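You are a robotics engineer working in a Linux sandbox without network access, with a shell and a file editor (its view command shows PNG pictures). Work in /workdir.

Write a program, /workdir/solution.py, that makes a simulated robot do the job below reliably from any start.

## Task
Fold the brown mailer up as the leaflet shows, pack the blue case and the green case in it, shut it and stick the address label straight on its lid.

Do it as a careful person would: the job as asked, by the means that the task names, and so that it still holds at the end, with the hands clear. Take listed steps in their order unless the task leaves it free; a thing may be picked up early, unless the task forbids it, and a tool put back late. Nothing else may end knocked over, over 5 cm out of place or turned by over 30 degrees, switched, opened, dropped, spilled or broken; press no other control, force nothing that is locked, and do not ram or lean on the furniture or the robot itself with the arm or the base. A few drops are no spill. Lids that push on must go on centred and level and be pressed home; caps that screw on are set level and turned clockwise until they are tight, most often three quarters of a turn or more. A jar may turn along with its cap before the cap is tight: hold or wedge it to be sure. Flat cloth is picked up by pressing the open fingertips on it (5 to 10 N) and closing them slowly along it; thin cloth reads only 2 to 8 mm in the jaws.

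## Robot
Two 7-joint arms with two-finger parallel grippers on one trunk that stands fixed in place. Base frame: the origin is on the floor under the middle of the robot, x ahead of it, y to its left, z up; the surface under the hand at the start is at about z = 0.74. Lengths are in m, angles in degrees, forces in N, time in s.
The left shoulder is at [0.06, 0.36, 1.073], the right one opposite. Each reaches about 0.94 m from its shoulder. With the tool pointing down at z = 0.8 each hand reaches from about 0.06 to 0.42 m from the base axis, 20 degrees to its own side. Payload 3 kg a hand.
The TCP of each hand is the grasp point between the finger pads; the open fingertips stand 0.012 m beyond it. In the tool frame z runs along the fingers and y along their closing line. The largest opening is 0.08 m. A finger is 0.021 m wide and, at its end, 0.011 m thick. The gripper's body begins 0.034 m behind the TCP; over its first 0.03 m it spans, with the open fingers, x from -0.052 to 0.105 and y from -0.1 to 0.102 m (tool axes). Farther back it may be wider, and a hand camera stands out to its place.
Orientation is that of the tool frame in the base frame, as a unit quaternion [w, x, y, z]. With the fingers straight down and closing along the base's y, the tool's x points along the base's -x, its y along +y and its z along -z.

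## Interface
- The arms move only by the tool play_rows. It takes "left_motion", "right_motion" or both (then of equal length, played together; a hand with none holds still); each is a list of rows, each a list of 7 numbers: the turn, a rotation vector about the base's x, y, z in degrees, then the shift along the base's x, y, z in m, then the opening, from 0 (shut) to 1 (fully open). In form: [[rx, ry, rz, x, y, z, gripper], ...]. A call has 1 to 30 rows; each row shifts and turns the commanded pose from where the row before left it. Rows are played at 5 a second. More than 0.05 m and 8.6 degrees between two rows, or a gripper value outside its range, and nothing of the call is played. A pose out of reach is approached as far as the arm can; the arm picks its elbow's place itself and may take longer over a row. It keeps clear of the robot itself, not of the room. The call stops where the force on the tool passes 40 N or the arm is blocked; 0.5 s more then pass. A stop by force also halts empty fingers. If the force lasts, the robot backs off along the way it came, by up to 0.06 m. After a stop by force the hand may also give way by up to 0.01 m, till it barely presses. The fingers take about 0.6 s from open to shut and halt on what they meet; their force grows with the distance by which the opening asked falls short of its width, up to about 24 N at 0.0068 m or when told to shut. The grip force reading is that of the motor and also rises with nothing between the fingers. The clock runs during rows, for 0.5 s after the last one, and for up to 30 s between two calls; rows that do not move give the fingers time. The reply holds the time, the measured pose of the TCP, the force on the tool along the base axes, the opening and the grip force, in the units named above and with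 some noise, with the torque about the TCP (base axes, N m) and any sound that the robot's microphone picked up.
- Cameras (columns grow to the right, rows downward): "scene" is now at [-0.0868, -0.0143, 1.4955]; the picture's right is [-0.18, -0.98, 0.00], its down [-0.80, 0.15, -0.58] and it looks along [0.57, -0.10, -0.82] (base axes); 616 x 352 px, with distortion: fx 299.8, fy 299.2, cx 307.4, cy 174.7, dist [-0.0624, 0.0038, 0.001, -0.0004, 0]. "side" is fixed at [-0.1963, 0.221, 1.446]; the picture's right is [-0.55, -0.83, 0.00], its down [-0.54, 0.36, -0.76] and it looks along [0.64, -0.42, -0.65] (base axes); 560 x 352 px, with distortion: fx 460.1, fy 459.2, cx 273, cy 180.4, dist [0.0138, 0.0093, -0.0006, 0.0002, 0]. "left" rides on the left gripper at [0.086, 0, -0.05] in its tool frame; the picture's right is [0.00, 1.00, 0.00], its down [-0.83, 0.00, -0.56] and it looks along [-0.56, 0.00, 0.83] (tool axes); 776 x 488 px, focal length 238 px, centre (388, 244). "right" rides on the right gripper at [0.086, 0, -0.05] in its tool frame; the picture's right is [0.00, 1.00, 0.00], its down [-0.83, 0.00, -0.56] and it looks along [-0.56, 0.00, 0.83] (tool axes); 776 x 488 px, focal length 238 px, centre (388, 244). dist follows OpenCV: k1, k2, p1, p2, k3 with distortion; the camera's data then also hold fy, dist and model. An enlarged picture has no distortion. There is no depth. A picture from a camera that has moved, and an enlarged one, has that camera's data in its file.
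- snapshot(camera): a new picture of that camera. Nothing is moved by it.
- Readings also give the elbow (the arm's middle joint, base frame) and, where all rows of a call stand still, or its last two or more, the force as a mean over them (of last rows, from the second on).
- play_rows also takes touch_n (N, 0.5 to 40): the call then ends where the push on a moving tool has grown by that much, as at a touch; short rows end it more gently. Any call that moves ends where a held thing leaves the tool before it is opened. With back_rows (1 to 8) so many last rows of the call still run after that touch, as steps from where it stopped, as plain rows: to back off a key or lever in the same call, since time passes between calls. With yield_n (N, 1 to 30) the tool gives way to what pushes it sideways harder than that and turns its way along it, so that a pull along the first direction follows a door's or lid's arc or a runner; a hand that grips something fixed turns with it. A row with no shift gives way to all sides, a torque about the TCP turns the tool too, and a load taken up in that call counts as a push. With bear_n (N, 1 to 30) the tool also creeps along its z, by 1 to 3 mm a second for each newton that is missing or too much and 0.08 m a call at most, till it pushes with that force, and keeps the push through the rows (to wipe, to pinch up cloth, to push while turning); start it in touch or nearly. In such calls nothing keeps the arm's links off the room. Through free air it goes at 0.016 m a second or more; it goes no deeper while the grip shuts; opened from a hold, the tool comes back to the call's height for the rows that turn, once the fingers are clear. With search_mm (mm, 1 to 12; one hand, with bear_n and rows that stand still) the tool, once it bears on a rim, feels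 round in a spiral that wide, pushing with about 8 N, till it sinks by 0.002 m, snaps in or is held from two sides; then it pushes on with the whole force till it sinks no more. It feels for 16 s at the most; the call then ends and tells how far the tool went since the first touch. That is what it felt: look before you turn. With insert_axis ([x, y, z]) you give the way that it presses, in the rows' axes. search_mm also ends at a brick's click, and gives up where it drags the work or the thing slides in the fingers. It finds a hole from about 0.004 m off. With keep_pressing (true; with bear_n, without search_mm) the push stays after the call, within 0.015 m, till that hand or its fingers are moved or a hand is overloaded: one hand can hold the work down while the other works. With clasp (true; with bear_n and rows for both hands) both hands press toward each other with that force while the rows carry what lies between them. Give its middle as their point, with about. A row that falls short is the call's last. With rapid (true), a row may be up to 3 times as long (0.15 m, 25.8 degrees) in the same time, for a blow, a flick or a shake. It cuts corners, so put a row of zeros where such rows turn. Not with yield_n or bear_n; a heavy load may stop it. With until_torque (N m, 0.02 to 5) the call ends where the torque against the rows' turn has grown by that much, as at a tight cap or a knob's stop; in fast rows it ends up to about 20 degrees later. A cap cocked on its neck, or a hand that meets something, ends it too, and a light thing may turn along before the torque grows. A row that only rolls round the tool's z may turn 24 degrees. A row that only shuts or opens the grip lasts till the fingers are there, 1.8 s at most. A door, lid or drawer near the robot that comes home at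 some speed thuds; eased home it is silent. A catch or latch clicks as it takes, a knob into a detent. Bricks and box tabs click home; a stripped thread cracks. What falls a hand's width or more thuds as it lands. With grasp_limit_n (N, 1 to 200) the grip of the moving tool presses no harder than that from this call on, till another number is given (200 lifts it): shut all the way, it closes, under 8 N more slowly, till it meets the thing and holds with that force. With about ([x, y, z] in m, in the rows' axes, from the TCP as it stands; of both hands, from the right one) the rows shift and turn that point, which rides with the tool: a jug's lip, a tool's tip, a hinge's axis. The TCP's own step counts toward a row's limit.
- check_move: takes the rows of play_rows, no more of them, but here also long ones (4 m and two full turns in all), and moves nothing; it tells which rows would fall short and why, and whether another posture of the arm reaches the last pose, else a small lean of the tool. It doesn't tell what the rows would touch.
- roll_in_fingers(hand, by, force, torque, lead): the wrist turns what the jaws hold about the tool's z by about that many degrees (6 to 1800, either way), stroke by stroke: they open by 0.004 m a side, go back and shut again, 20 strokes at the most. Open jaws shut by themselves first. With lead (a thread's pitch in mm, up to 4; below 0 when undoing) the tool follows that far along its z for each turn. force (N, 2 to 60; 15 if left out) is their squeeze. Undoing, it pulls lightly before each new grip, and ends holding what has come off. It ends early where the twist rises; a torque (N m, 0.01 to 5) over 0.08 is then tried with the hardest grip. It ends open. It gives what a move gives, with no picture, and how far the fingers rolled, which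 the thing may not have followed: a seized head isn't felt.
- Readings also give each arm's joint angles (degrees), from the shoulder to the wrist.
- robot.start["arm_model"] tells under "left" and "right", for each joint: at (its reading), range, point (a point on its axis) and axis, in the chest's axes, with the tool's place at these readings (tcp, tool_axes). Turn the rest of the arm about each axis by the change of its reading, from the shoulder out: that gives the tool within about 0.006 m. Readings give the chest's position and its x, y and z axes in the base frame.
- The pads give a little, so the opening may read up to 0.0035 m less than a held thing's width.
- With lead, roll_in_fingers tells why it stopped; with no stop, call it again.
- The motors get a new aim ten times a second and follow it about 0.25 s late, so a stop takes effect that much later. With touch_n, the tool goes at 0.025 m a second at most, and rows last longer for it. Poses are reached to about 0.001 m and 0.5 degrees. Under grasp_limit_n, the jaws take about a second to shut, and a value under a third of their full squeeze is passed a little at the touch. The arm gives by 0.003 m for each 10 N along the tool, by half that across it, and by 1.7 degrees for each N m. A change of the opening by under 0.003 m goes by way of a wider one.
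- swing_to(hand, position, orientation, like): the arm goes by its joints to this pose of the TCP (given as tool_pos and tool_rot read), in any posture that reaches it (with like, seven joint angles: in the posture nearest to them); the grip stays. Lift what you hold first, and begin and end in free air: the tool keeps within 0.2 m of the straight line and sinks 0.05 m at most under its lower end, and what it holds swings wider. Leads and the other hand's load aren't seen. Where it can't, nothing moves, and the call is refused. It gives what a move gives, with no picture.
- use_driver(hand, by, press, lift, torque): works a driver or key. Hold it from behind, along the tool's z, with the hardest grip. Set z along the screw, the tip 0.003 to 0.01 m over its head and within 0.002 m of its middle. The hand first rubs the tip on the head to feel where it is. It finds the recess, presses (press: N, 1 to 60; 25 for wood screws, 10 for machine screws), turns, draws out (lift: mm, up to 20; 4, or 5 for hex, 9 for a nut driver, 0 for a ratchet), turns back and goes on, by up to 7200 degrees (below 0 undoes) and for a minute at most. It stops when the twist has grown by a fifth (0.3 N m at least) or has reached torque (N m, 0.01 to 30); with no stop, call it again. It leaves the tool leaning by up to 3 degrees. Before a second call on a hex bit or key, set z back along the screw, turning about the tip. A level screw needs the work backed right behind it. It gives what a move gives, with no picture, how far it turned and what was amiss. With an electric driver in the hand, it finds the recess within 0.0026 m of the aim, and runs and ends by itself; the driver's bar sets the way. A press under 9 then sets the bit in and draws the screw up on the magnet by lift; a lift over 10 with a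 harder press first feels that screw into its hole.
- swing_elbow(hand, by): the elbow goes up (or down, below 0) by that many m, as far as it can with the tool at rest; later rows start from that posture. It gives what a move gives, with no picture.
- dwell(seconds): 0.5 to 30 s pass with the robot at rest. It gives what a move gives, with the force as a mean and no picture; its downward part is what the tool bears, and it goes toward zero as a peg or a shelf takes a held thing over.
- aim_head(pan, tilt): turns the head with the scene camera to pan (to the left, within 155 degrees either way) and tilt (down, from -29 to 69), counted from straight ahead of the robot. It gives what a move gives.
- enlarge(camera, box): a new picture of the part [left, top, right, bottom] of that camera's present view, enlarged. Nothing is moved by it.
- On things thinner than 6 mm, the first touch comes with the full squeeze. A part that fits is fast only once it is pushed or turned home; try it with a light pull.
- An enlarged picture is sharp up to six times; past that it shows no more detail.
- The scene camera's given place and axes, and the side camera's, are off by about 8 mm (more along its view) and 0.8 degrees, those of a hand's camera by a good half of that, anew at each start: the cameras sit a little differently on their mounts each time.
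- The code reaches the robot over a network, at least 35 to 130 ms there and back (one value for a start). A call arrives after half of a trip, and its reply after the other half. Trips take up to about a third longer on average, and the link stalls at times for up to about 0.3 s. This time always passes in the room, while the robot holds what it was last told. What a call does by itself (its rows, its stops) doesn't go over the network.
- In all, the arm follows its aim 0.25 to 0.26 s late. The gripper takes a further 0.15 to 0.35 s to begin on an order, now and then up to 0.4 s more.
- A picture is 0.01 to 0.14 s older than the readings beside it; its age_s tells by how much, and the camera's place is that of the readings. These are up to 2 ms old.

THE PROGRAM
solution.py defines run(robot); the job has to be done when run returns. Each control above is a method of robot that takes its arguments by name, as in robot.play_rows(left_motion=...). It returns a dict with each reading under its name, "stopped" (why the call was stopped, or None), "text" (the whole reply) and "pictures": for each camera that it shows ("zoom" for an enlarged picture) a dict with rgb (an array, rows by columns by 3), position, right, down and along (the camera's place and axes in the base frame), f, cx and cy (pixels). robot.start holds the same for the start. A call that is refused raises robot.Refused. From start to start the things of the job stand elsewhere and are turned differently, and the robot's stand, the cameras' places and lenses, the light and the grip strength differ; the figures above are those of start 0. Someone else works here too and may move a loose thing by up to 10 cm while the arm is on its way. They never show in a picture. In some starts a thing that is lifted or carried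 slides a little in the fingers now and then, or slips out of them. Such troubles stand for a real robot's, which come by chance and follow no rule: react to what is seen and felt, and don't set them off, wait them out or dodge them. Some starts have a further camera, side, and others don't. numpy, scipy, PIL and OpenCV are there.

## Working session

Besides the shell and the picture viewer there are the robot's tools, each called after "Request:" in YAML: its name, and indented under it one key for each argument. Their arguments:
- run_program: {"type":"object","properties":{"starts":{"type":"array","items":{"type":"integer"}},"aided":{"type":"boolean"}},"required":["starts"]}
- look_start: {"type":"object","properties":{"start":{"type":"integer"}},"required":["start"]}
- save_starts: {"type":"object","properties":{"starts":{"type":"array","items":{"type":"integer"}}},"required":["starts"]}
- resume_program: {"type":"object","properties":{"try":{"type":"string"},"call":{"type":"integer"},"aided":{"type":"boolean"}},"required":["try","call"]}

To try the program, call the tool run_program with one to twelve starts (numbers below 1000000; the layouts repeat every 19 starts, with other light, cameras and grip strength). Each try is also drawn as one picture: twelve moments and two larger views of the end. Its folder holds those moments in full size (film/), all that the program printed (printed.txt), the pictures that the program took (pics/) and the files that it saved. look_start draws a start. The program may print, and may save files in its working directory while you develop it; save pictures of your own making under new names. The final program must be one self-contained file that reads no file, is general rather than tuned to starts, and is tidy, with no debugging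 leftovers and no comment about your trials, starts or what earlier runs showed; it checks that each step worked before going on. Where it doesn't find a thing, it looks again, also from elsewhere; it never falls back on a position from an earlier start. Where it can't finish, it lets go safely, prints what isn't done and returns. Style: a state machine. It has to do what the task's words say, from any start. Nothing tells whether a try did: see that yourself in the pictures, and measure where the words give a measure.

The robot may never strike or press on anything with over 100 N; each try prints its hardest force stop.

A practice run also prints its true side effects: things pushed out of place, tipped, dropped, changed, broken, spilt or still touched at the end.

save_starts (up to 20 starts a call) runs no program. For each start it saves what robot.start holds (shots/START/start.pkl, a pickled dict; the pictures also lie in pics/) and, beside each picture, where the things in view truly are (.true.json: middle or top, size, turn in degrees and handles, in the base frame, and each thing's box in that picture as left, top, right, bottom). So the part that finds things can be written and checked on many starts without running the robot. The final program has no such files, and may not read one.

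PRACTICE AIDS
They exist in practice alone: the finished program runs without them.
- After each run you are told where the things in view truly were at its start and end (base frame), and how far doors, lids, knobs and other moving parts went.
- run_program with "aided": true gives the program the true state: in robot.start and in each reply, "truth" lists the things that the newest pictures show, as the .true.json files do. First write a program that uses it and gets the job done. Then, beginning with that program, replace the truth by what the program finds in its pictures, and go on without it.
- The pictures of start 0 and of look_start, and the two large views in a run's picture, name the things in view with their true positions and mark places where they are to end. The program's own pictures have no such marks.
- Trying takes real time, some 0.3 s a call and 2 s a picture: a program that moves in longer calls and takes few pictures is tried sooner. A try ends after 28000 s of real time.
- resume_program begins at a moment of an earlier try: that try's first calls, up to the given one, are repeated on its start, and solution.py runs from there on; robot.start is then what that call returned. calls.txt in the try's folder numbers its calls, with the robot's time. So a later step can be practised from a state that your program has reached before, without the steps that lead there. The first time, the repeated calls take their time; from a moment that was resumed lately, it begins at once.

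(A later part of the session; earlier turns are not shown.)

```bash
cd /workdir/dev; cat core.py
```

```text
import re
from contextlib import suppress
from dataclasses import dataclass
from enum import Enum
from functools import partial
from itertools import cycle, product

import cv2
import numpy as np
from scipy.linalg import block_diag
from scipy.optimize import least_squares
from scipy.spatial.transform import Rotation

MM = 1e-3
UP = np.array([0.0, 0.0, 1.0])
HANDS = ("left", "right")
TABLE = 0.74
FULL_OPENING = 80.0
TIP = 12.0      # mm from the TCP to the fingertips
GIVE = 0.3      # mm by which the arm gives for each newton along the tool
FINGER = 11.0   # mm, thickness of a fingertip


class Trouble(Exception):
    """A step did not go as it should."""


class Lost(Trouble):
    """A thing is not seen."""


# ---------------------------------------------------------------- geometry

def vec(*values):
    return np.array(values, float)


def unit(v):
    return np.asarray(v, float) / np.linalg.norm(v)


def cos(degrees):
    return np.cos(np.radians(degrees))


def sin(degrees):
    return np.sin(np.radians(degrees))


def wrap(degrees, period=360):
    return (degrees + period / 2) % period - period / 2


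def turn(axis, degrees):
    return Rotation.from_rotvec(unit(axis) * degrees, degrees=True).as_matrix()


def turn_between(start, end):
    return Rotation.from_matrix(end @ start.T).as_rotvec(degrees=True)


@dataclass
class Pose:
    """A hand: its TCP (m), its axes and its opening (mm)."""
    p: np.ndarray
    R: np.ndarray
    width: float

    def shifted(self, by):
        return Pose(self.p + by, self.R, self.width)

    def raised(self, mm):
        return self.shifted(UP * mm * MM)

    def backed(self, mm):
        return self.shifted(-self.R[:, 2] * mm * MM)

    def opened(self, width):
        return Pose(self.p, self.R, width)

    def turned(self, axis, degrees, about):
        R = turn(axis, degrees)
        return Pose(about + R @ (self.p - about), R @ self.R, self.width)


@dataclass
class Site:
    """Axes on the table, in mm. With side = -1, x is mirrored, so one path serves both ends of the mailer."""
    origin: np.ndarray
    yaw: float
    side: int = 1

    def facing(self, side):
        return Site(self.origin, self.yaw, side)

    def vector(self, v):
        return turn(UP, self.yaw) @ (np.asarray(v, float) * [self.side, 1, 1])

    def point(self, at):
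        return self.origin + self.vector(at) * MM

    def components(self, v):
        return (turn(UP, self.yaw).T @ v) * [self.side, 1, 1]

    def local(self, p):
        return self.components(p - self.origin) / MM

    def grip(self, at, along, camera, width, toward=None, by=0.0):
        """The pose with the fingers along `along` and the fingertips' middle at `at`.

        With `toward`, it is the point `by` mm to that side on the closing line that lies at `at`.
        """
        z = unit(self.vector(along))
        y = unit(np.cross(z, self.vector(camera)))
        p = self.point(at) - z * TIP * MM
        if toward is not None:
            p = p - y * np.sign(y @ self.vector(toward)) * by * MM
        return Pose(p, np.column_stack([np.cross(y, z), y, z]), width)


DOWN, FRONT, BACK, INWARD, OUTWARD = vec(0, 0, -1), vec(0, -1, 0), vec(0, 1, 0), vec(-1, 0, 0), vec(1, 0, 0)


def leaning(toward, degrees):
    """The fingers' direction for a hand that leans over to that side."""
    return DOWN * cos(degrees) - unit(toward) * sin(degrees)


# ---------------------------------------------------------------- motion

class Hands:
    """Plays paths of poses and keeps track of what each hand was last told."""

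    def __init__(self, robot):
        self.robot = robot
        self.reply = robot.start if "left_tool_pos" in robot.start else robot.dwell(seconds=0.5)
        self.aim = {hand: self.measured(hand) for hand in HANDS}
        self.arms = {hand: Arm(hand, robot.start["arm_model"][hand], self.reply) for hand in HANDS}
        self.heard = ""

    def measured(self, hand):
        w, x, y, z = self.reply[hand + "_tool_rot"]
        return Pose(np.array(self.reply[hand + "_tool_pos"]), Rotation.from_quat([x, y, z, w]).as_matrix(),
                    self.width(hand))

    def width(self, hand):
        return float(np.clip(self.reply[hand + "_gripper_width"] / MM, 0, FULL_OPENING))

    def force(self, hand):
        return np.array(self.reply[hand + "_force"])

    def torque(self, hand):
        return np.array(self.reply[hand + "_ft_torque"])

    def joints(self, hand):
        return np.radians(self.reply[hand + "_joint angles"])

    def take_over(self, hand):
        self.aim[hand] = self.measured(hand).opened(self.aim[hand].width)

    def steps(self, paths, step, swing):
        """Cuts the hands' paths into equally many steps of at most `step` mm and `swing` degrees."""
        poses = {hand: [self.aim[hand]] for hand in paths}
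        for goals in zip(*paths.values()):
            legs = [(done, done[-1], goal, turn_between(done[-1].R, goal.R)) for done, goal in zip(poses.values(), goals)]
            size = max(max(np.linalg.norm(goal.p - last.p) / MM / step, np.linalg.norm(spin) / swing) for _, last, goal, spin in legs)
            count = max(1, int(np.ceil(size - 1e-6)))
            for done, last, goal, spin in legs:
                done += [Pose(last.p + (goal.p - last.p) * part, Rotation.from_rotvec(spin * part, degrees=True).as_matrix() @ last.R, goal.width)
                         for part in np.arange(1, count + 1) / count]
        return poses

    def fell_short(self):
        misses = re.findall(r"short by ([\d.]+) m and ([\d.]+) degrees", self.reply["text"])
        return "out of reach" in self.reply["text"] and (not misses or any(float(way) > 3 * MM or float(angle) > 2 for way, angle in misses))

    def play(self, paths, step=45, swing=8, rest=0, patience=4, **options):
        """Plays the hands' paths together. Returns why they were stopped, or None.

        Card that shifts in the fingers stops a call as if it had been dropped; `patience` is how often to go on then.
        """
        poses = {hand: path + path[-1:] * rest for hand, path in self.steps(paths, step, swing).items()}
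        for first in range(0, len(next(iter(poses.values()))) - 1, 30):
            parts = {hand: path[first:first + 31] for hand, path in poses.items()}
            rows = {hand + "_motion": [np.r_[turn_between(a.R, b.R), b.p - a.p, np.clip(b.width / FULL_OPENING, 0, 1)].tolist()
                                       for a, b in zip(part, part[1:])] for hand, part in parts.items()}
            self.reply = self.robot.play_rows(**rows, **options)
            self.heard += self.reply["text"]
            for hand, part in parts.items():
                self.aim[hand] = part[-1].shifted(self.aim[hand].p - part[0].p)
            stopped = self.reply["stopped"]
            if stopped or self.fell_short():
                for hand in HANDS:
                    self.take_over(hand)
                row = re.search(r"in row (\d+)", stopped or "")
                if row and "left the tool" in stopped and patience:
                    return self.play({hand: path[first + int(row[1]):] for hand, path in poses.items()}, patience=patience - 1, **options)
                return stopped or "out of reach"
            for hand in paths if "bear_n" in options else ():
                aim = self.aim[hand]
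                axis = vec(*options.get("insert_axis", aim.R[:, 2]))
                crept = (self.measured(hand).p - aim.p - GIVE * MM * self.force(hand)) @ axis
                self.aim[hand] = aim.shifted(axis * crept)
        return None

    def move_both(self, paths, **options):
        """Plays paths that have to run to their end."""
        stopped = self.play(paths, **options)
        if stopped:
            raise Trouble(f"the {' and '.join(paths)} hand was stopped: {stopped}")

    def move(self, hand, *path, **options):
        self.move_both({hand: path}, **options)

    def swing(self, hand, pose, *later):
        """Goes to a pose by the joints, into a posture from which the hand can go straight on through the later poses."""
        if not any(self.swing_into(hand, pose, posture) for _, posture in self.arms[hand].postures([pose, *later])):
            raise Trouble(f"the {hand} hand finds no way to its place")

    def swing_into(self, hand, pose, posture):
        """Swings clear of the wall and of the other arm, if need be at a place beside the pose. Tells whether there was a way."""
        arm, other = self.arms[hand], HANDS[hand == "left"]
        outward, now = vec(0, 1 if hand == "left" else -1, 0), self.joints(hand)
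        room = min(-3, arm.wall_gap(now) - 5), min(35, arm.gap(now, self.arms[other], self.joints(other)) - 5)

        def clear(way, gap=room[1]):
            return way is not None and all(arm.wall_gap(q) > room[0] and arm.gap(q, self.arms[other], self.joints(other)) > gap for q in way)

        for aside in (0, 0.07, -0.07, 0.14, -0.14, 0.21):
            goal, now = pose.shifted(outward * aside), self.joints(hand)
            level = Pose(goal.p, self.aim[hand].R, self.aim[hand].width)
            last_leg = arm.follow(posture, [goal])
            if not clear(last_leg, 0):
                continue
            if not clear(np.linspace(now, last_leg[-1], 12)):
                first_leg = arm.follow(now, [level])
                if not clear(first_leg, 0) or not clear(np.linspace(first_leg[-1], last_leg[-1], 12)):
                    continue
                self.move(hand, level)
            if self.swing_in_parts(hand, goal, last_leg[-1]):
                if aside:
                    self.move(hand, pose)
                return True
        return False

    def swing_in_parts(self, hand, pose, angles, halvings=4):
        """With a load, a long swing may be refused where its halves aren't. They are tried if the way doesn't dip."""
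        if self.swing_to(hand, pose, angles):
            return True
        way = np.linspace(self.joints(hand), angles, 9)
        poses = [self.arms[hand].chain(q)[0] for q in way]
        dip = min(poses[0].p[2], poses[-1].p[2]) - min(passed.p[2] for passed in poses)
        return halvings > 0 and dip < 20 * MM and all(
            self.swing_in_parts(hand, *stop, halvings - 1) for stop in ((poses[4], way[4]), (pose, angles)))

    def swing_to(self, hand, pose, angles):
        x, y, z, w = Rotation.from_matrix(pose.R).as_quat()
        try:
            self.reply = self.robot.swing_to(hand=hand, position=pose.p.tolist(), orientation=[w, x, y, z], like=np.degrees(angles).tolist())
        except self.robot.Refused:
            return False
        self.aim[hand] = pose.opened(self.aim[hand].width)
        if self.reply["stopped"]:
            self.take_over(hand)
            raise Trouble(f"the {hand} hand was stopped: {self.reply['stopped']}")
        return True
```

```bash
cd /workdir/dev; sed -n 1,360p fold.py
```

```text
# ---------------------------------------------------------------- the moves of one hand

CRUISE = 240.0   # height of the fingertips on the way
BY_WALL = 135.0  # their height over the feeder, where more would bring the forearm against the wall
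BITE = 22.0      # how far the fingers reach past a flap's edge
ROOF_X = 15.0    # where the fingers take the lid
TIPPED = 28.0    # bend of the lid when the fingers take it
NUDGED = 104.0   # how far the lid is pushed to set the back wall upright
DRAGGED = 0.8    # the share of the fingers' way that a dragged blank follows
# the legs of a flap's way up: the slope of the push on its edge, and the flap's angle row by row
GENTLE = ((0, (0.5, 1.2, 2.2, 3.5, 5, 7, 9, 11, 13, 16, 19, 22, 25, 28)), (30, range(31, 47, 3)), (50, range(49, 65, 3)))
BRISK = ((10, (0.7, 2, 4, 7, 11, 16, 22, 29, 36, 43)), (45, (48, 53, 58, 64)))
COAXING = (0.5, 1.2, 2.2, 3.5, 5, 7, 9, 11, 9, 7, 5, 4, 3.3, 3.3)
ROLLING = ((65, 60), (50, 62), (38, 72), (27, 86), (17, 100), (9, 112), (4, 112))  # slopes of the label and of the fingers
SWEEP = ((34, 12), (34, 2), (30, -8), (24, -14), (18, -18), (12, -20), (6, -20), (0, -19), (-5, -17), (-11, -15))  # of a finger round an ear


class Worker:
    """The moves are written for the right hand at the mailer's right end, and mirrored for the left hand."""

    def __init__(self, hands, eyes, hand):
        self.hands, self.eyes, self.hand = hands, eyes, hand
        self.side = 1 if hand == "right" else -1
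        self.holding, self.headroom = None, CRUISE
        self.carries_label, self.skew = False, 0

    @property
    def site(self):
        return self.eyes.site.facing(self.side)

    @property
    def aim(self):
        return self.hands.aim[self.hand]

    @property
    def width(self):
        return self.hands.width(self.hand)

    def grip(self, *place):
        return self.site.grip(*place)

    def move(self, *path, **options):
        self.hands.move(self.hand, *path, **options)

    def bear(self, newtons, rest=3, toward=DOWN, **options):
        self.move(self.aim, rest=rest, bear_n=newtons, insert_axis=toward.tolist(), **options)

    def look(self):
        self.eyes.check_mailer()

    def foresee(self, goals, mishaps=()):
        """Tells the eyes which creases are about to be bent; of a pair, the one at this hand's end is meant."""
        self.eyes.foresee({name if name in self.eyes.angles else f"{self.hand} {name}": goal for name, goal in goals.items()}, mishaps)

    def side_angles(self):
        """The angle of this end's outer wall, and the bend from there to the inner wall."""
        outer, top, inner = (self.eyes.angles[f"{self.hand} {part}"] for part in SIDE_PARTS)
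        return outer, top + inner

    @staticmethod
    def overhead(pose, height=CRUISE):
        return pose.raised(max(0.0, height + TIP - (pose.p[2] - TABLE) / MM))

    def rise(self, width):
        """Goes up as far as there is headroom; if the other arm is in the way, it first makes way to its own side."""
        def go_up():
            top = self.overhead(self.aim, self.headroom)
            self.move(top, top.opened(width))

        try:
            go_up()
        except Trouble:
            if "other arm" not in self.hands.reply["text"]:
                raise
            self.move(self.aim.shifted(vec(0, -0.08 * self.side, 0)))
            go_up()

    def fly_over(self, pose, *later):
        """Goes to the cruising height over a pose, in a posture that suits the later poses too."""
        self.rise(pose.width)
        self.hands.swing(self.hand, self.overhead(pose), pose, *later, self.overhead((pose, *later)[-1]))
        self.headroom = CRUISE

    def travel(self, pose, *later):
        self.fly_over(pose, *later)
        self.move(pose)

    def is_near(self, pose):
        return np.linalg.norm(turn_between(self.aim.R, pose.R)) < 8 and np.linalg.norm(self.aim.p - pose.p) < 0.2

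    def approach(self, pose, *later):
        """Goes straight to a pose if the hand is already turned for it, else by way of the cruising height."""
        if not self.is_near(pose):
            self.fly_over(pose, *later)
        self.move(pose)

    def loose(self, width):
        return 0 if self.carries_label else min(FULL_OPENING, width)

    def rest(self, ahead=0.43, aside=0.34):
        """Waits beside the work, with the camera looking at it."""
        self.let_go()
        pose = Site(vec(ahead, -aside * self.side, TABLE), -90, self.side).grip((0, 0, 270), DOWN, vec(1, -1, 0), self.loose(FULL_OPENING))
        if np.linalg.norm(self.aim.p - pose.p) > 0.01 or np.linalg.norm(turn_between(self.aim.R, pose.R)) > 3:
            self.fly_over(pose)

    def draw_off(self):
        """Loosens the fingers and, unless they are high enough, takes them out of whatever they were doing."""
        self.hands.take_over(self.hand)
        self.holding = None
        loose = self.aim.opened(self.loose(self.width + 8))
        high = (loose.p[2] - TABLE) / MM > self.headroom
        for pose in [loose] if high else [loose, loose.backed(50), loose.backed(50).raised(30)]:
            self.hands.play({self.hand: [pose]}, step=12, rest=1, grasp_limit_n=200)

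    def land(self, pose):
        """Comes down to just over a pose and feels for the surface."""
        self.move(pose.raised(3), step=4, rest=2)
        self.bear(4, rest=5)

    # ---- holding

    HOLDS = {"base": ((70, 50, CARD + 4.4), leaning(OUTWARD, 30), OUTWARD, 76),
             "flap": ((143, 0, CARD + 4.4), leaning(OUTWARD, 30), OUTWARD, 68),
             "wall": ((68, -6, RIM_Z + 7), leaning(OUTWARD, 70) * cos(9) + BACK * sin(9), leaning(OUTWARD, 160), 46),
             "wall's front": ((68, -23, RIM_Z + 7), leaning(OUTWARD, 70) * cos(9) + BACK * sin(9), leaning(OUTWARD, 160), 20),
             "wall's edge": ((78, 0, RIM_Z + 8.6), leaning(OUTWARD, 80), UP, 52)}

    def hold(self, part):
        """Pins the mailer down with the fingertips, unless they already do."""
        if self.holding == part and self.hands.force(self.hand)[2] > 12:
            return
        place, again = self.HOLDS[part], self.holding == part
        self.let_go()
        if not again:
            self.fly_over(self.grip(*place))
            self.look()
            self.move(self.overhead(self.off(part, self.grip(*place))))
        self.move(self.off(part, self.grip(*place)))
        self.look()
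        self.move(self.grip(*place).raised(16))
        self.holding = part
        self.land(self.grip(*place))
        self.bear(12, rest=2)
        self.bear(24, rest=4, keep_pressing=True)

    @staticmethod
    def off(part, pose):
        """Where the hand comes down to a hold, or goes up from it, clear of the lid's wing."""
        return pose.raised(18).backed(20 if part == "wall's edge" else 40)

    def let_go(self):
        part, self.holding = self.holding, None
        if part:
            self.move(self.aim.raised(18), self.off(part, self.aim))

    def draw(self, goal):
        """Presses both fingertips on the flat side flap and draws the mailer to that site."""
        def tips(site, z=CARD):
            return site.facing(self.side).grip((168, 0, z), DOWN, OUTWARD, 54)

        self.travel(tips(self.site, 90), tips(self.site), tips(goal))
        self.look()
        self.move(tips(self.site, 20), step=25)
        self.land(tips(self.site))
        self.bear(9)
        start, end, pressed = tips(self.site), tips(goal), self.aim
        self.hands.play({self.hand: [Pose(pressed.p + (end.p - start.p) / DRAGGED, end.R, end.width)]}, step=3, swing=1, bear_n=9)
        self.eyes.foresee_move(pressed.p, (self.aim.p - pressed.p) * DRAGGED, turn_between(pressed.R, self.aim.R)[2] * DRAGGED)
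        self.move(self.aim.raised(90))
        self.look()

    # ---- front and back walls

    def seat_pad(self, beside, inward, newtons):
        """Feels for the table beside a flap, then for the flap's edge, and presses one pad against it."""
        self.land(beside)
        support = self.hands.force(self.hand)[2]
        self.move(self.aim.raised(GIVE * support + 0.5) if support > 2 else beside.raised(-2), rest=1)
        for _ in range(4):
            before = self.hands.measured(self.hand).p
            self.bear(3.5, rest=6, toward=inward)
            if (self.hands.measured(self.hand).p - before) @ inward < 1.2 * MM:
                break
        for seating in (9, 2.5) if support > 2 else ():
            self.bear(seating, rest=4)
        self.bear(newtons, rest=4, toward=inward)
        return self.aim

    def raise_flap(self, flap, newtons, lift=GENTLE, coax=False):
        """Stands a flat flap up with one pad pressed against its edge, so that it stays half raised.

        A flap that was pressed flat gives the pad little hold. Coaxed up a little and let down gently, it stays just off the table.
        """
        length = flap.length

        def beside():
            return self.grip(flap.at(length + 7, 1), leaning(flap.outward, 4), OUTWARD if flap.outward[1] else FRONT, 60, flap.outward, 30)

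        def arc(angle, beyond=0.0):
            radius = length + beyond
            return start.raised(radius * sin(angle)).shifted(inward * (length - radius * cos(angle)) * MM)

        self.approach(beside().raised(45), beside(), beside().raised(length).shifted(self.site.vector(-flap.outward) * length * MM))
        self.look()
        self.move(beside().raised(17))
        self.foresee(flap.raised)
        inward = self.site.vector(-flap.outward)
        if coax:
            start = self.seat_pad(beside(), inward, 5)
            self.move(*map(arc, COAXING), bear_n=5, insert_axis=inward.tolist())
            self.move(self.aim.shifted(-inward * 4 * MM), step=1.5)
        start = self.seat_pad(beside(), inward, newtons)
        for slope, angles in lift:
            push = inward * cos(slope) - UP * sin(slope)
            self.move(*map(arc, angles), bear_n=newtons, insert_axis=push.tolist())
            crept = self.aim.p - arc(angles[-1]).p
            if crept @ push > 10 * MM:
                return self.move(self.aim.raised(25).shifted(-inward * 15 * MM))
            start = start.shifted(crept)
        self.move(arc(74, -1), arc(84, -1), step=6)
        self.move(arc(70, 5), arc(55, 14), arc(55, 14).raised(15), step=20)

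    def pinch_tuck(self, *later):
        """Stands the half-raised tuck up with one pad and pinches it."""
        def pad(out, up, width=60):
            return self.grip((8, TUCK_Y + out, up + HINGE_Z), leaning(OUTWARD, 10), OUTWARD, width, BACK, width / 2)

        self.travel(pad(TUCK + 6, 70), pad(TUCK + 6, 4), *later)
        self.look()
        self.foresee({"tuck flap": 40})
        self.move(pad(TUCK + 6, 20))
        self.move(pad(TUCK + 6, 4), pad(TUCK - 2, 4), step=5)
        self.move(*[pad(TUCK * cos(a) - 1, TUCK * sin(a) - low) for a, low in ((26, 14), (34, 14), (42, 14), (50, 15), (60, 18))], step=5)
        self.move(*[pad(out, TUCK - BITE, width) for out, width in ((17, 52), (13, 44), (9, 36), (6, 28), (4, 20), (3, 12), (1, 2))], step=6)
        self.pinch("tuck flap")

    def pinch(self, name):
        self.move(self.aim.opened(0), rest=1)
        if not 0.5 < self.width < 5:
            raise Trouble(f"the {name} is not between the fingers")

    def draw_back_wall(self):
        """Draws lid and back wall over the base by the tuck, so that the wall stays standing."""
        def drawn(angle, radius=WALL + LID + 1):
            lean, reach = np.interp(angle, [70, 155], [0, 10]), TUCK - BITE - HINGE_Z
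            return self.grip((8, WALL_Y + radius * cos(angle) - reach * sin(lean), HINGE_Z + radius * sin(angle) + reach * cos(lean)),
                             turn(OUTWARD, lean) @ leaning(OUTWARD, 10), OUTWARD, 0)

        self.pinch_tuck(drawn(80), drawn(150), drawn(84))
        self.foresee({"back wall": 68, "lid": 8, "tuck flap": 0})
        self.move(*[drawn(a) for a in range(10, 151, 10)], step=20, rest=1)
        self.move(*[drawn(a, WALL + LID) for a in (135, 120, 100, 84)], step=30)
        self.move(self.aim.opened(40), rest=1)
        self.move(self.aim.raised(45))

    def outside(self, end, out, up, x=32):
        """The fingers' sides that far outside the crease of the back wall (`end` is 1) or of the front wall (-1)."""
        lean = np.interp(out, [-12, 2], [8, 22]) if end > 0 else 8
        return self.grip((x, end * (WALL_Y + 9 + out), up), leaning(BACK * end, lean), BACK * end, 10)

    def on_wall(self, end, angle, radius=42, x=32):
        return self.outside(end, radius * cos(angle) + HINGE_Z * sin(angle), HINGE_Z + radius * sin(angle) - HINGE_Z * cos(angle), x)

    def crease_wall(self, end):
        """Pushes the front or back wall far over the base, so that it springs back nearly upright."""
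        away = self.outside(end, *((90, 45) if end > 0 else (62, 50)))
        self.travel(away, self.on_wall(end, 149, 52), away)
        self.look()
        ears = {f"{hand} {'back' if end > 0 else 'front'} ear": -14 for hand in HANDS}
        self.foresee(ears | ({"back wall": 82, "lid": 5, "left lid wing": 0, "right lid wing": 0} if end > 0 else {"front wall": 83}))
        way = ((40, 38),) if end > 0 else ((62, 22), (58, 10), (50, 13), (44, 21), (36, 28), (26, 35))
        self.move(*[self.outside(end, *at) for at in way + ((14, 42),)], step=10)
        self.move(*[self.on_wall(end, *at) for at in ((90, 47), (105, 50), (120, 52), (135, 53), (143, 53), (149, 53))], step=8, rest=2)
        self.bear(15)
        self.bear(30, rest=8)
        self.move(*[self.on_wall(end, a, 52) for a in (140, 120, 100, 80)], self.outside(end, 30, 50), away, step=20)

    def nudge_back_wall(self):
        """Pushes the lid, and the back wall with it, a little past upright; the wall then stays as upright as its crease allows."""
        def tips(slope, out=0):
            return self.grip((32, WALL_Y + 10 + (WALL + LID) * cos(slope) + out, (WALL + LID) * sin(slope)), leaning(BACK, 10), BACK, 10)

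        def behind():
            slope = min(self.eyes.slopes())
            return tips(slope, TUCK * cos(slope - 12) + 12)

        self.travel(behind().raised(80), behind(), tips(NUDGED))
        self.look()
        away, slope = behind(), min(self.eyes.slopes())
        self.foresee({"back wall": 85})
        self.move(away.raised(80), away, step=25)
        self.move(*map(tips, np.linspace(slope, NUDGED, 5)), step=10, rest=1)
        self.move(tips(90), tips(80), tips(74), step=10)
        self.move(tips(70).raised(80), step=25)

    def square_front_wall(self):
        """Pushes the front wall upright with the shut fingers."""
        def pad(out):
            return self.grip((10, -WALL_Y - HINGE_Z - out, 42), leaning(FRONT, 15), OUTWARD, 0, BACK, FINGER)

        self.travel(pad(32).raised(30), pad(0))
        self.look()
        self.move(pad(32), pad(42 * cos(self.eyes.angles["front wall"]) + 2), step=10)
        self.foresee({"front wall": 86})
        self.move(pad(-3), step=2, rest=2)
        self.move(pad(32), pad(32).raised(30), step=15)

    # ---- ears and side walls

    def at_ear(self, end, x, y, width, inner=False):
        """The jaws, or the `inner` finger, that far outside an ear's crease. `end` is 1 at the back, -1 at the front.

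        Far in, the hand lies low to pass the lid's wing; far out, it is steeper to keep the wrist over the things on the bench.
        """
        along, z = leaning(OUTWARD, np.interp(x, [-11, 26], [67.5, 60])), np.interp(x, [-11, 26], [35, 27])
        return self.grip((EAR_X + x, end * (WALL_Y + 6 + y), z), along, UP, width, FRONT * end, inner * (width + FINGER) / 2)

    def fold_ear(self, end):
        """Sweeps an ear round with one finger, then squeezes it against its wall.

        The finger slides in toward the crease on its way, so that its friction keeps the wall from tipping over with the ear.
        """
        jaws, finger = partial(self.at_ear, end), partial(self.at_ear, end, width=46, inner=True)
        name = "back ear" if end > 0 else "front ear"
        self.approach(jaws(33, -WALL_Y, 46).backed(25), finger(33, 32), jaws(-11, 0, 46))
        self.move(finger(33, 32).backed(25))
        self.look()
        self.foresee({name: 92})
        self.move(finger(33, 32))
        if self.hands.play({self.hand: [finger(*at) for at in SWEEP]}, step=7, touch_n=12):
            self.foresee({name: 40})
            raise Trouble(f"the {name} is jammed")
        self.move(*[jaws(-11, y, width) for y, width in ((6, 32), (1, 22), (-2, 14), (-3, 6.5))], rest=4)
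        self.move(*[jaws(*at) for at in ((-11, -6, 26), (-10, -10, 42), (-4, -12, 52), (10, -12, 52))], step=6)
        self.move(jaws(26, -12, 52), jaws(26, -12, 52).backed(35), step=20)

    def roll_side(self):
        """Rolls a half-raised side flap over the ears with one finger and presses its tab home. Tells whether it clicked."""
        def finger(x, z, width, lean):
            """While it is high, the hand also leans forward to pass the lid's wing."""
            bow = turn(OUTWARD, np.interp(z, [23, 60], [0, 7]))
            return self.grip((x, -10, z), bow @ leaning(OUTWARD, lean), bow @ FRONT, width, INWARD, width / 2 + FINGER)

        def behind(outer, bend, width, lean, off=0):
            """The inner finger behind the inner wall, 16 mm from its edge."""
            inner = outer + bend
            edge = vec(SIDE_X, HINGE_Z) + (HINGE_Z + off) * vec(sin(inner), -cos(inner))
            edge += sum(length * vec(cos(a), sin(a)) for length, a in ((WALL, outer), (6.7, outer + bend / 2), (59.5, inner)))
            return finger(*edge - 16 * vec(cos(inner), sin(inner)), width, lean)

        def cradle(part, width=42, off=0):
            """The fingers astride a flap that has sprung back from being rolled, that far on its way up."""
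            outer, bend = self.side_angles()
            outer = np.interp(part, [0, 1], [np.clip(outer, 40, 84), 84])
            return behind(outer, np.interp(part, [0, 1], [min(bend, 182 - outer), 98]), width, np.interp(outer, [45, 85], [42, 25]), off)

        latched = {"outer wall": 90, "wall top": 95, "inner wall": 85}
```

```bash
cd /workdir/dev; sed -n 360,684p fold.py
```

```text
        latched = {"outer wall": 90, "wall top": 95, "inner wall": 85}
        if sum(self.side_angles()) > 115:
            self.travel(cradle(0, 64, 15).raised(40), cradle(1), finger(44, 25, 32, 0))
            self.look()
            self.move(cradle(0, 64, 15).raised(40), cradle(0, 64, 15), cradle(0, 52, 3), *map(cradle, np.linspace(0, 1, 6)), step=7)
            self.foresee(latched)
        else:
            self.travel(finger(208, 80, 0, 8), finger(208, 13, 0, 8), behind(65, 78, 74, 26), finger(44, 25, 32, 0))
            self.look()
            self.foresee(latched)
            self.move(finger(208, 25, 0, 8), step=25)
            self.move(*[finger(x, z, 0, lean) for x, z, lean in ((208, 13, 8), (199, 13, 11), (193, 19, 14), (186, 27, 16), (177, 34, 17), (166, 40, 17))], step=8)
            self.move(*[behind(*stage) for stage in ((6, 66, 0, 22), (18, 66, 0, 22), (30, 66, 0, 22), (40, 68, 20, 25), (52, 72, 50, 25), (65, 78, 74, 26))], step=12)
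            self.move(*[behind(*stage) for stage in ((75, 82, 76, 27), (82, 86, 74, 28), (85, 89, 64, 28), (87, 92, 55, 27), (88, 95, 50, 25))], step=7)
        self.move(*[finger(*stage) for stage in ((33, 50, 46, 19), (34, 40, 42, 12), (38, 31, 38, 6), (44, 25, 32, 0))], step=5)
        return self.latch_side()

    def latch_side(self):
        """Squeezes the two side walls together while the palm presses on them."""
        def jaws(x, z, width):
            return self.grip((x, -10, z), DOWN, FRONT, width)

        def clicked():
            return "click" in self.hands.heard[before:]

        before = len(self.hands.heard)
        self.move(*[jaws(x, 23, width) for x, width in ((72, 31), (75, 24), (78, 17), (79, 13))])
        for squeeze in (3, 6, 3):
            self.move(jaws(80, 23, 0), rest=1)
            self.move(self.aim, rest=4, grasp_limit_n=squeeze)
            self.hands.play({self.hand: [jaws(80, 18, 0)]}, step=2)
            for palm in (10, 18, 26):
                if self.hands.play({self.hand: [self.aim]}, rest=5, bear_n=palm, insert_axis=DOWN.tolist()) or palm > 15 and clicked():
                    break
            self.hands.play({self.hand: [self.aim.opened(15)]}, rest=2, grasp_limit_n=200)
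            self.move(jaws(80, 23, 15))
            if clicked():
                break
        self.move(jaws(76, 23, 36), rest=1)
        self.move(jaws(66, 30, 60), jaws(62, 55, 70), jaws(62, 80, 70), step=10)
        return clicked()

    # ---- cases

    def take_case(self, last_seen, find, offset, *later):
        """Grips a case that far from its middle and lifts it. `find` looks for it and gives its site."""
        def jaws(case, z, width=72):
            return case.grip((offset, 0, z), DOWN, OUTWARD, width)

        self.fly_over(jaws(last_seen, 0), *later)
        self.move(self.overhead(jaws(find(), 0)))
        self.move(jaws(find(), 110))
        case = find()
        self.move(jaws(case, 110), jaws(case, 30))
        self.move(jaws(case, 3), step=10)
        self.move(jaws(case, 3, 0), rest=2)
        self.carry(self.aim.raised(28), step=10)

    def carry(self, *path, step=25):
        self.move(*path, step=step, patience=0)
        if not 46 < self.width < 56:
            raise Trouble("the case is not between the fingers")

    def park_case(self, place, offset):
        def jaws(z, width=0):
            return place.grip((offset, 0, z), DOWN, OUTWARD, width)

        self.carry(jaws(31), jaws(16))
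        self.move(jaws(4), step=4, patience=0)
        self.move(jaws(4, 72), rest=1)
        self.move(jaws(110, 72))

    def pack_case(self):
        """Lowers the held case between the walls; the hand's body nudges the lid back."""
        def jaws(y, z, width=0, x=0):
            return self.grip((x, y, z), leaning(FRONT, 10), OUTWARD, width)

        self.carry(self.aim.raised(55), jaws(-60, 86, x=170), jaws(-60, 86))
        with suppress(Lost):
            self.look()
        self.foresee({"lid": -14})
        self.carry(jaws(-55, 84), jaws(3, 80), jaws(3, 70), step=8)
        self.move(jaws(3, 52), step=4, patience=0)
        self.move(jaws(3, 52, 57), rest=2)
        self.move(jaws(3, 76, 57), jaws(-55, 84, 57), jaws(-55, 130, 57), step=15)

    # ---- lid

    def fold_wing(self):
        """Sweeps a wing of the lid round with one finger, then squeezes it flat on the lid."""
        along = leaning(OUTWARD, 67)

        def finger(x, y):
            return self.grip((WING_X + x, y, 104), along, UP, 56, FRONT, (56 + FINGER) / 2)

        def jaws(x, y, width):
            return self.grip((WING_X + x, y, 104), along, UP, width)

        def start():
            back, lid = self.eyes.slopes()
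            return finger(35, WALL_Y + WALL * cos(back) + 50 * cos(lid) + 24)

        self.approach(start().backed(45))
        self.look()
        self.move(start())
        self.foresee({"lid wing": 98, "lid": 0})
        self.move(*[finger(*at) for at in ((35, 50), (35, 30), (34, 12), (30, 0))], step=9)
        self.move(*[finger(*at) for at in ((20, -4), (8, -2), (-8, 4), (-19, 14), (-26, 22))], step=7)
        self.move(*[jaws(-26, y, width) for y, width in ((50, 42), (47, 28), (45, 14), (45, 0))], rest=3)
        self.move(*[jaws(*at) for at in ((-26, 42, 26), (-22, 38, 48), (-10, 32, 70), (10, 32, 76))], step=6)
        self.move(self.aim.backed(65))

    def crease_tuck(self):
        """Pinches the tuck of the open lid and bends it forward about its crease."""
        def jaws(slope, lean, width=0):
            reach = TUCK - BITE
            return self.grip((36, WALL_Y + (WALL + LID) * cos(slope) - reach * sin(lean), HINGE_Z + (WALL + LID) * sin(slope) + reach * cos(lean)),
                             leaning(FRONT, lean), OUTWARD, width)

        def slope():
            back, lid = self.eyes.slopes()
            return (WALL * back + LID * lid) / (WALL + LID)

        self.travel(jaws(slope(), 0, 80).raised(50), jaws(56, 66), jaws(78, 38))
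        self.look()
        self.move(jaws(slope(), 0, 80).raised(50), jaws(slope(), 0, 80), step=20)
        self.pinch("tuck flap")
        taut = dict(bear_n=3, insert_axis=self.site.vector((0, cos(62), sin(62))).tolist())
        way = [jaws(*stage) for stage in zip(np.linspace(slope(), 56, 10), np.linspace(0, 66, 10))]
        self.foresee({"tuck flap": 52, "lid": 5})
        self.move(*way, swing=4, **taut)
        self.move(jaws(64, 48), jaws(74, 40), jaws(78, 38))
        self.move(jaws(78, 38, 36), rest=1)
        self.move(self.aim.backed(45))

    @staticmethod
    def on_lid(back, lid, out=LID, tuck=0, on_tuck=0):
        """A point on the outside of the lid or its tuck; `back` and `lid` are the slopes of back wall and lid."""
        def along(angle):
            return vec(0, cos(angle), sin(angle))

        return vec(ROOF_X, WALL_Y, HINGE_Z) + WALL * along(back) + out * along(lid) + on_tuck * along(lid + tuck) + HINGE_Z * along(lid + tuck - 90)

    def roof_points(self, back, lid, tuck):
        """Where one fingertip touches the tuck, clear of the front wall, and the other the lid."""
        return self.on_lid(back, lid, LID, tuck, min(30, self.on_lid(back, lid)[2] - RIM_Z - 7)), self.on_lid(back, lid, LID - 42)

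    def astride(self, front, rear):
        return self.grip((front + rear) / 2, np.cross(rear - front, OUTWARD), OUTWARD, np.linalg.norm(rear - front))

    def reopen_lid(self):
        """Pushes a half-shut lid back by the tuck's edge, so that it can be shut anew."""
        def pad(lid, gap=0):
            edge = self.on_lid(self.eyes.slopes()[0], lid, LID, self.eyes.angles["tuck flap"], TUCK)
            return self.grip(edge + FRONT * gap + DOWN * 16, DOWN, OUTWARD, FULL_OPENING, FRONT, FULL_OPENING / 2)

        self.travel(pad(self.eyes.slopes()[1], 14).raised(60), pad(64))
        self.look()
        slope = self.eyes.slopes()[1]
        self.foresee({"lid": 15})
        self.move(pad(slope, 14).raised(60), pad(slope, 14), *map(pad, np.linspace(slope, 64, 9)), step=12)
        self.move(pad(80, 5), pad(100, 10), pad(115, 14), pad(115, 14).raised(60), step=20)

    def tip_lid(self, bend):
        """Pushes the lid forward by its tuck and bends the tuck in, till both lie between the fingertips. Returns the slopes of wall and lid."""
        def roof(lid, tuck):
            return self.astride(*self.roof_points(back, lid, tuck))

        def pushing(lid, tuck, width=56):
            return self.grip(self.roof_points(back, lid, tuck)[0], leaning(BACK, 22), OUTWARD, width, FRONT, width / 2)

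        back = 88
        self.travel(pushing(90, 45).raised(70), roof(115, 110), roof(155, bend), self.astride(vec(ROOF_X, -56, 76), vec(ROOF_X, 0, 61)))
        self.look()
        (back, lid), tuck = self.eyes.slopes(), self.eyes.angles["tuck flap"]
        tipped = max(lid + 3, back + TIPPED)
        self.move(pushing(lid - 8, tuck).raised(45), pushing(lid - 8, tuck).raised(8))
        self.foresee({"lid": tipped - back, "back wall": back, "tuck flap": 90})
        early = ((lid - 2, tuck), (max(lid, tipped - 8), tuck + 8), (tipped - 2, tuck + 18))
        self.move(*[pushing(*stage) for stage in early], step=7)
        self.move(*[pushing(tipped, *stage) for stage in zip(np.linspace(tuck + 24, 100, 4), (56, 54, 52, 50))], step=5)
        self.move(roof(tipped, 105), roof(tipped + 3, bend), rest=2)
        return back, tipped + 3

    def tuck_in(self, bend):
        """Takes the lid down till the tuck, bent that far, is behind the front wall; the front finger then makes way for the other.

        The less the tuck is bent on its way, the harder it springs against the wall and the better it holds the lid.
        """
        def released(lid, front):
            return self.astride(vec(ROOF_X, *front), self.roof_points(back, lid, 90)[1])

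        back, lid = self.tip_lid(bend)
        self.foresee({"lid": 180 - back}, {"tuck flap": -10})
        slopes = np.linspace(lid, 164, 18)
        way = [self.roof_points(back, *stage) for stage in zip(slopes, np.interp(slopes, [150, 164], [bend, 104]))]
        self.move(*[self.astride(*points) for points in way], step=5, swing=3)
        self.move(*[released(*stage) for stage in zip(np.linspace(164, 169, 6), np.linspace(way[-1][0][1:], (-54, 74), 6))], step=4, swing=3)
        self.move(*[released(slope, (-54, 74)) for slope in (173, 177)], step=3, swing=3)
        self.bear(10, rest=8)
        self.move(self.aim.raised(15), step=4)
        self.move(self.aim.raised(60))

    def press_lid(self, x=ROOF_X):
        """Presses the lid home and draws it forward till the tuck bears on the front wall."""
        def tips(lid):
            return self.grip((x, *self.on_lid(self.eyes.slopes()[0], lid, LID - 26)[1:]), DOWN, OUTWARD, 0)

        self.travel(tips(self.eyes.slopes()[1]).raised(40), tips(180))
        self.look()
        self.foresee({"back wall": 90, "lid": 90, "tuck flap": 88})
        self.move(tips(180).raised(40), step=10)
        self.hands.play({self.hand: [tips(180).raised(3)]}, step=3, touch_n=12)
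        self.bear(16, rest=10)
        backward = self.site.vector(BACK)
        for _ in range(6):
            self.move(self.aim.shifted(-backward * 2 * MM), rest=2, bear_n=16, insert_axis=DOWN.tolist())
            if self.hands.force(self.hand) @ backward > 6.5:
                break
        self.move(self.aim.raised(15), step=4)
        self.move(self.aim.raised(60))

    # ---- label

    @staticmethod
    def pad_at(site, y, z, beyond, pitch, skew, width):
        """The pose in which the point `beyond` mm past the near fingertip lies at (0, y, z); `skew` swings the hand to the left."""
        across, down = vec(0, sin(pitch), cos(pitch)), vec(0, cos(pitch), -sin(pitch))
        return site.grip(vec(0, y, z) - beyond * down, turn(across, -skew) @ down, INWARD, width, -across, width / 2)

    def take_label(self, find):
        """Bends the label's free end up with one pad, pinches it and peels it off."""
        arm = self.hands.arms[self.hand]

        def lifted(label, skew, angle=0, width=60):
            return self.pad_at(label, -LABEL_THIRD * (0.5 + cos(angle)), FEEDER_Z + LABEL_THIRD * sin(angle), -15, 60, skew, width)

        def beside(label, skew):
            return lifted(label, skew).shifted(lifted(label, skew, 0, 44).p - lifted(label, skew).p)

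        def way(skew):
            return [beside(label, skew).backed(30).raised(45), beside(label, skew), lifted(label, skew).raised(90)]

        label = find()
        skew = min((0, 10, 20, 30, 40), key=lambda skew: arm.effort(way(skew)) + arm.effort(self.label_way(skew)) + skew / 100)
        self.rise(60)
        self.hands.swing(self.hand, *way(skew))
        self.headroom = BY_WALL
        self.move(beside(find(), skew).backed(30).raised(10))
        label = find()
        self.move(beside(label, skew).backed(25), beside(label, skew), step=8, rest=1)
        for angle, width in ((0, 44), (20, 30), (40, 16), (60, 0)):
            self.move(lifted(label, skew, angle, width), rest=1)
        self.carries_label, self.skew = True, skew
        self.move(*[self.aim.shifted(label.vector(by) * MM) for by in ((0, 4, 22), (0, 10, 60))], step=5)
        self.move(self.aim.shifted(vec(0, 0.04, 0.03)))

    def over_lid(self, skew, slope, pitch=60):
        """The pose in which the held label's far end is at its place on the lid, and the label rises from there at that slope."""
        return self.pad_at(self.eyes.label_place(), LABEL_THIRD * (1.5 - 2 * cos(slope)), RIM_Z + 2 * LABEL_THIRD * sin(slope), 7, pitch, skew, 0)

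    def label_way(self, skew):
        first, last = (self.over_lid(skew, *ROLLING[end]) for end in (0, -1))
        return [first.raised(70), first, last, last.raised(170)]

    def lay_label(self):
        """Rolls the label down on the lid from its far end, pins it with one finger and draws the other off the glue."""
        def open_to(width, staying, rest):
            """Opens the fingers while the far one (1) or the near one (-1) stays where it is."""
            shift = -staying * across * (width - self.aim.width) / 2 * MM
            self.move(self.aim.shifted(shift).opened(width), rest=rest, bear_n=8, insert_axis=DOWN.tolist())

        self.rest()
        self.hands.swing(self.hand, *self.label_way(self.skew))
        with suppress(Lost):
            self.look()
        self.move(self.over_lid(self.skew, *ROLLING[0]).raised(20), step=15)
        self.look()
        self.carries_label = False
        self.move(*[self.over_lid(self.skew, *stage) for stage in ROLLING], step=4, swing=4)
        self.bear(3, rest=6)
        self.bear(8, rest=4)
        across = self.site.vector((0, sin(ROLLING[-1][1]), cos(ROLLING[-1][1])))
        for width in (3.5, 10):
            open_to(width, -1, 7)
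        for width in (16, 22, 30, 38, 48, 60):
            open_to(width, 1, 2)
        self.move(self.aim.raised(40), step=5)

    def press_label(self, label):
        """Presses the label down all over with the shut fingertips."""
        for y in (0, -LABEL_THIRD, LABEL_THIRD):
            for x in (-12, 12):
                pose = label.grip((x, y, RIM_Z), DOWN, OUTWARD, 0)
                self.approach(pose.raised(25))
                self.land(pose)
                self.bear(10)
                self.move(pose.raised(25))
        self.move(self.aim.raised(60))


def drag(hands, eyes, places, shift, by):
    """Presses shut fingertips on the blank at these places from its middle, and shifts and turns them about it."""
    middle = eyes.site.point(MIDDLE)
    poses = {worker.hand: Site(middle + place, 0).grip((0, 0, CARD), DOWN, vec(0, -worker.side, 0), 0) for worker, place in places.items()}
    if not all(worker.is_near(poses[worker.hand]) for worker in places):
        for worker in places:
            worker.rise(0)
        for worker in places:
            worker.fly_over(poses[worker.hand])
    hands.move_both({hand: [pose.raised(90)] for hand, pose in poses.items()})
    eyes.check_mailer()
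    if np.linalg.norm(eyes.site.point(MIDDLE) - middle) > 20 * MM:
        return
    hands.move_both({hand: [pose.raised(16)] for hand, pose in poses.items()}, step=25)
    hands.move_both({hand: [pose.raised(3)] for hand, pose in poses.items()}, step=4, rest=2)
    hands.move_both({hand: [hands.aim[hand]] for hand in poses}, rest=5, bear_n=4)
    pressed = np.array([worker.aim.p for worker in places])
    hands.play({worker.hand: [worker.aim.shifted(shift * part + turn(UP, by * part) @ place - place) for part in np.linspace(0, 1, 9)]
                for worker, place in places.items()}, step=3, bear_n=8)
    went = np.linalg.norm([worker.aim.p for worker in places] - pressed, axis=1).sum()
    part = DRAGGED * went / sum(np.linalg.norm(shift + turn(UP, by) @ place - place) for place in places.values())
    eyes.foresee_move(middle, shift * part, by * part)
    hands.move_both({hand: [hands.aim[hand].raised(90)] for hand in poses})
    eyes.check_mailer()
```

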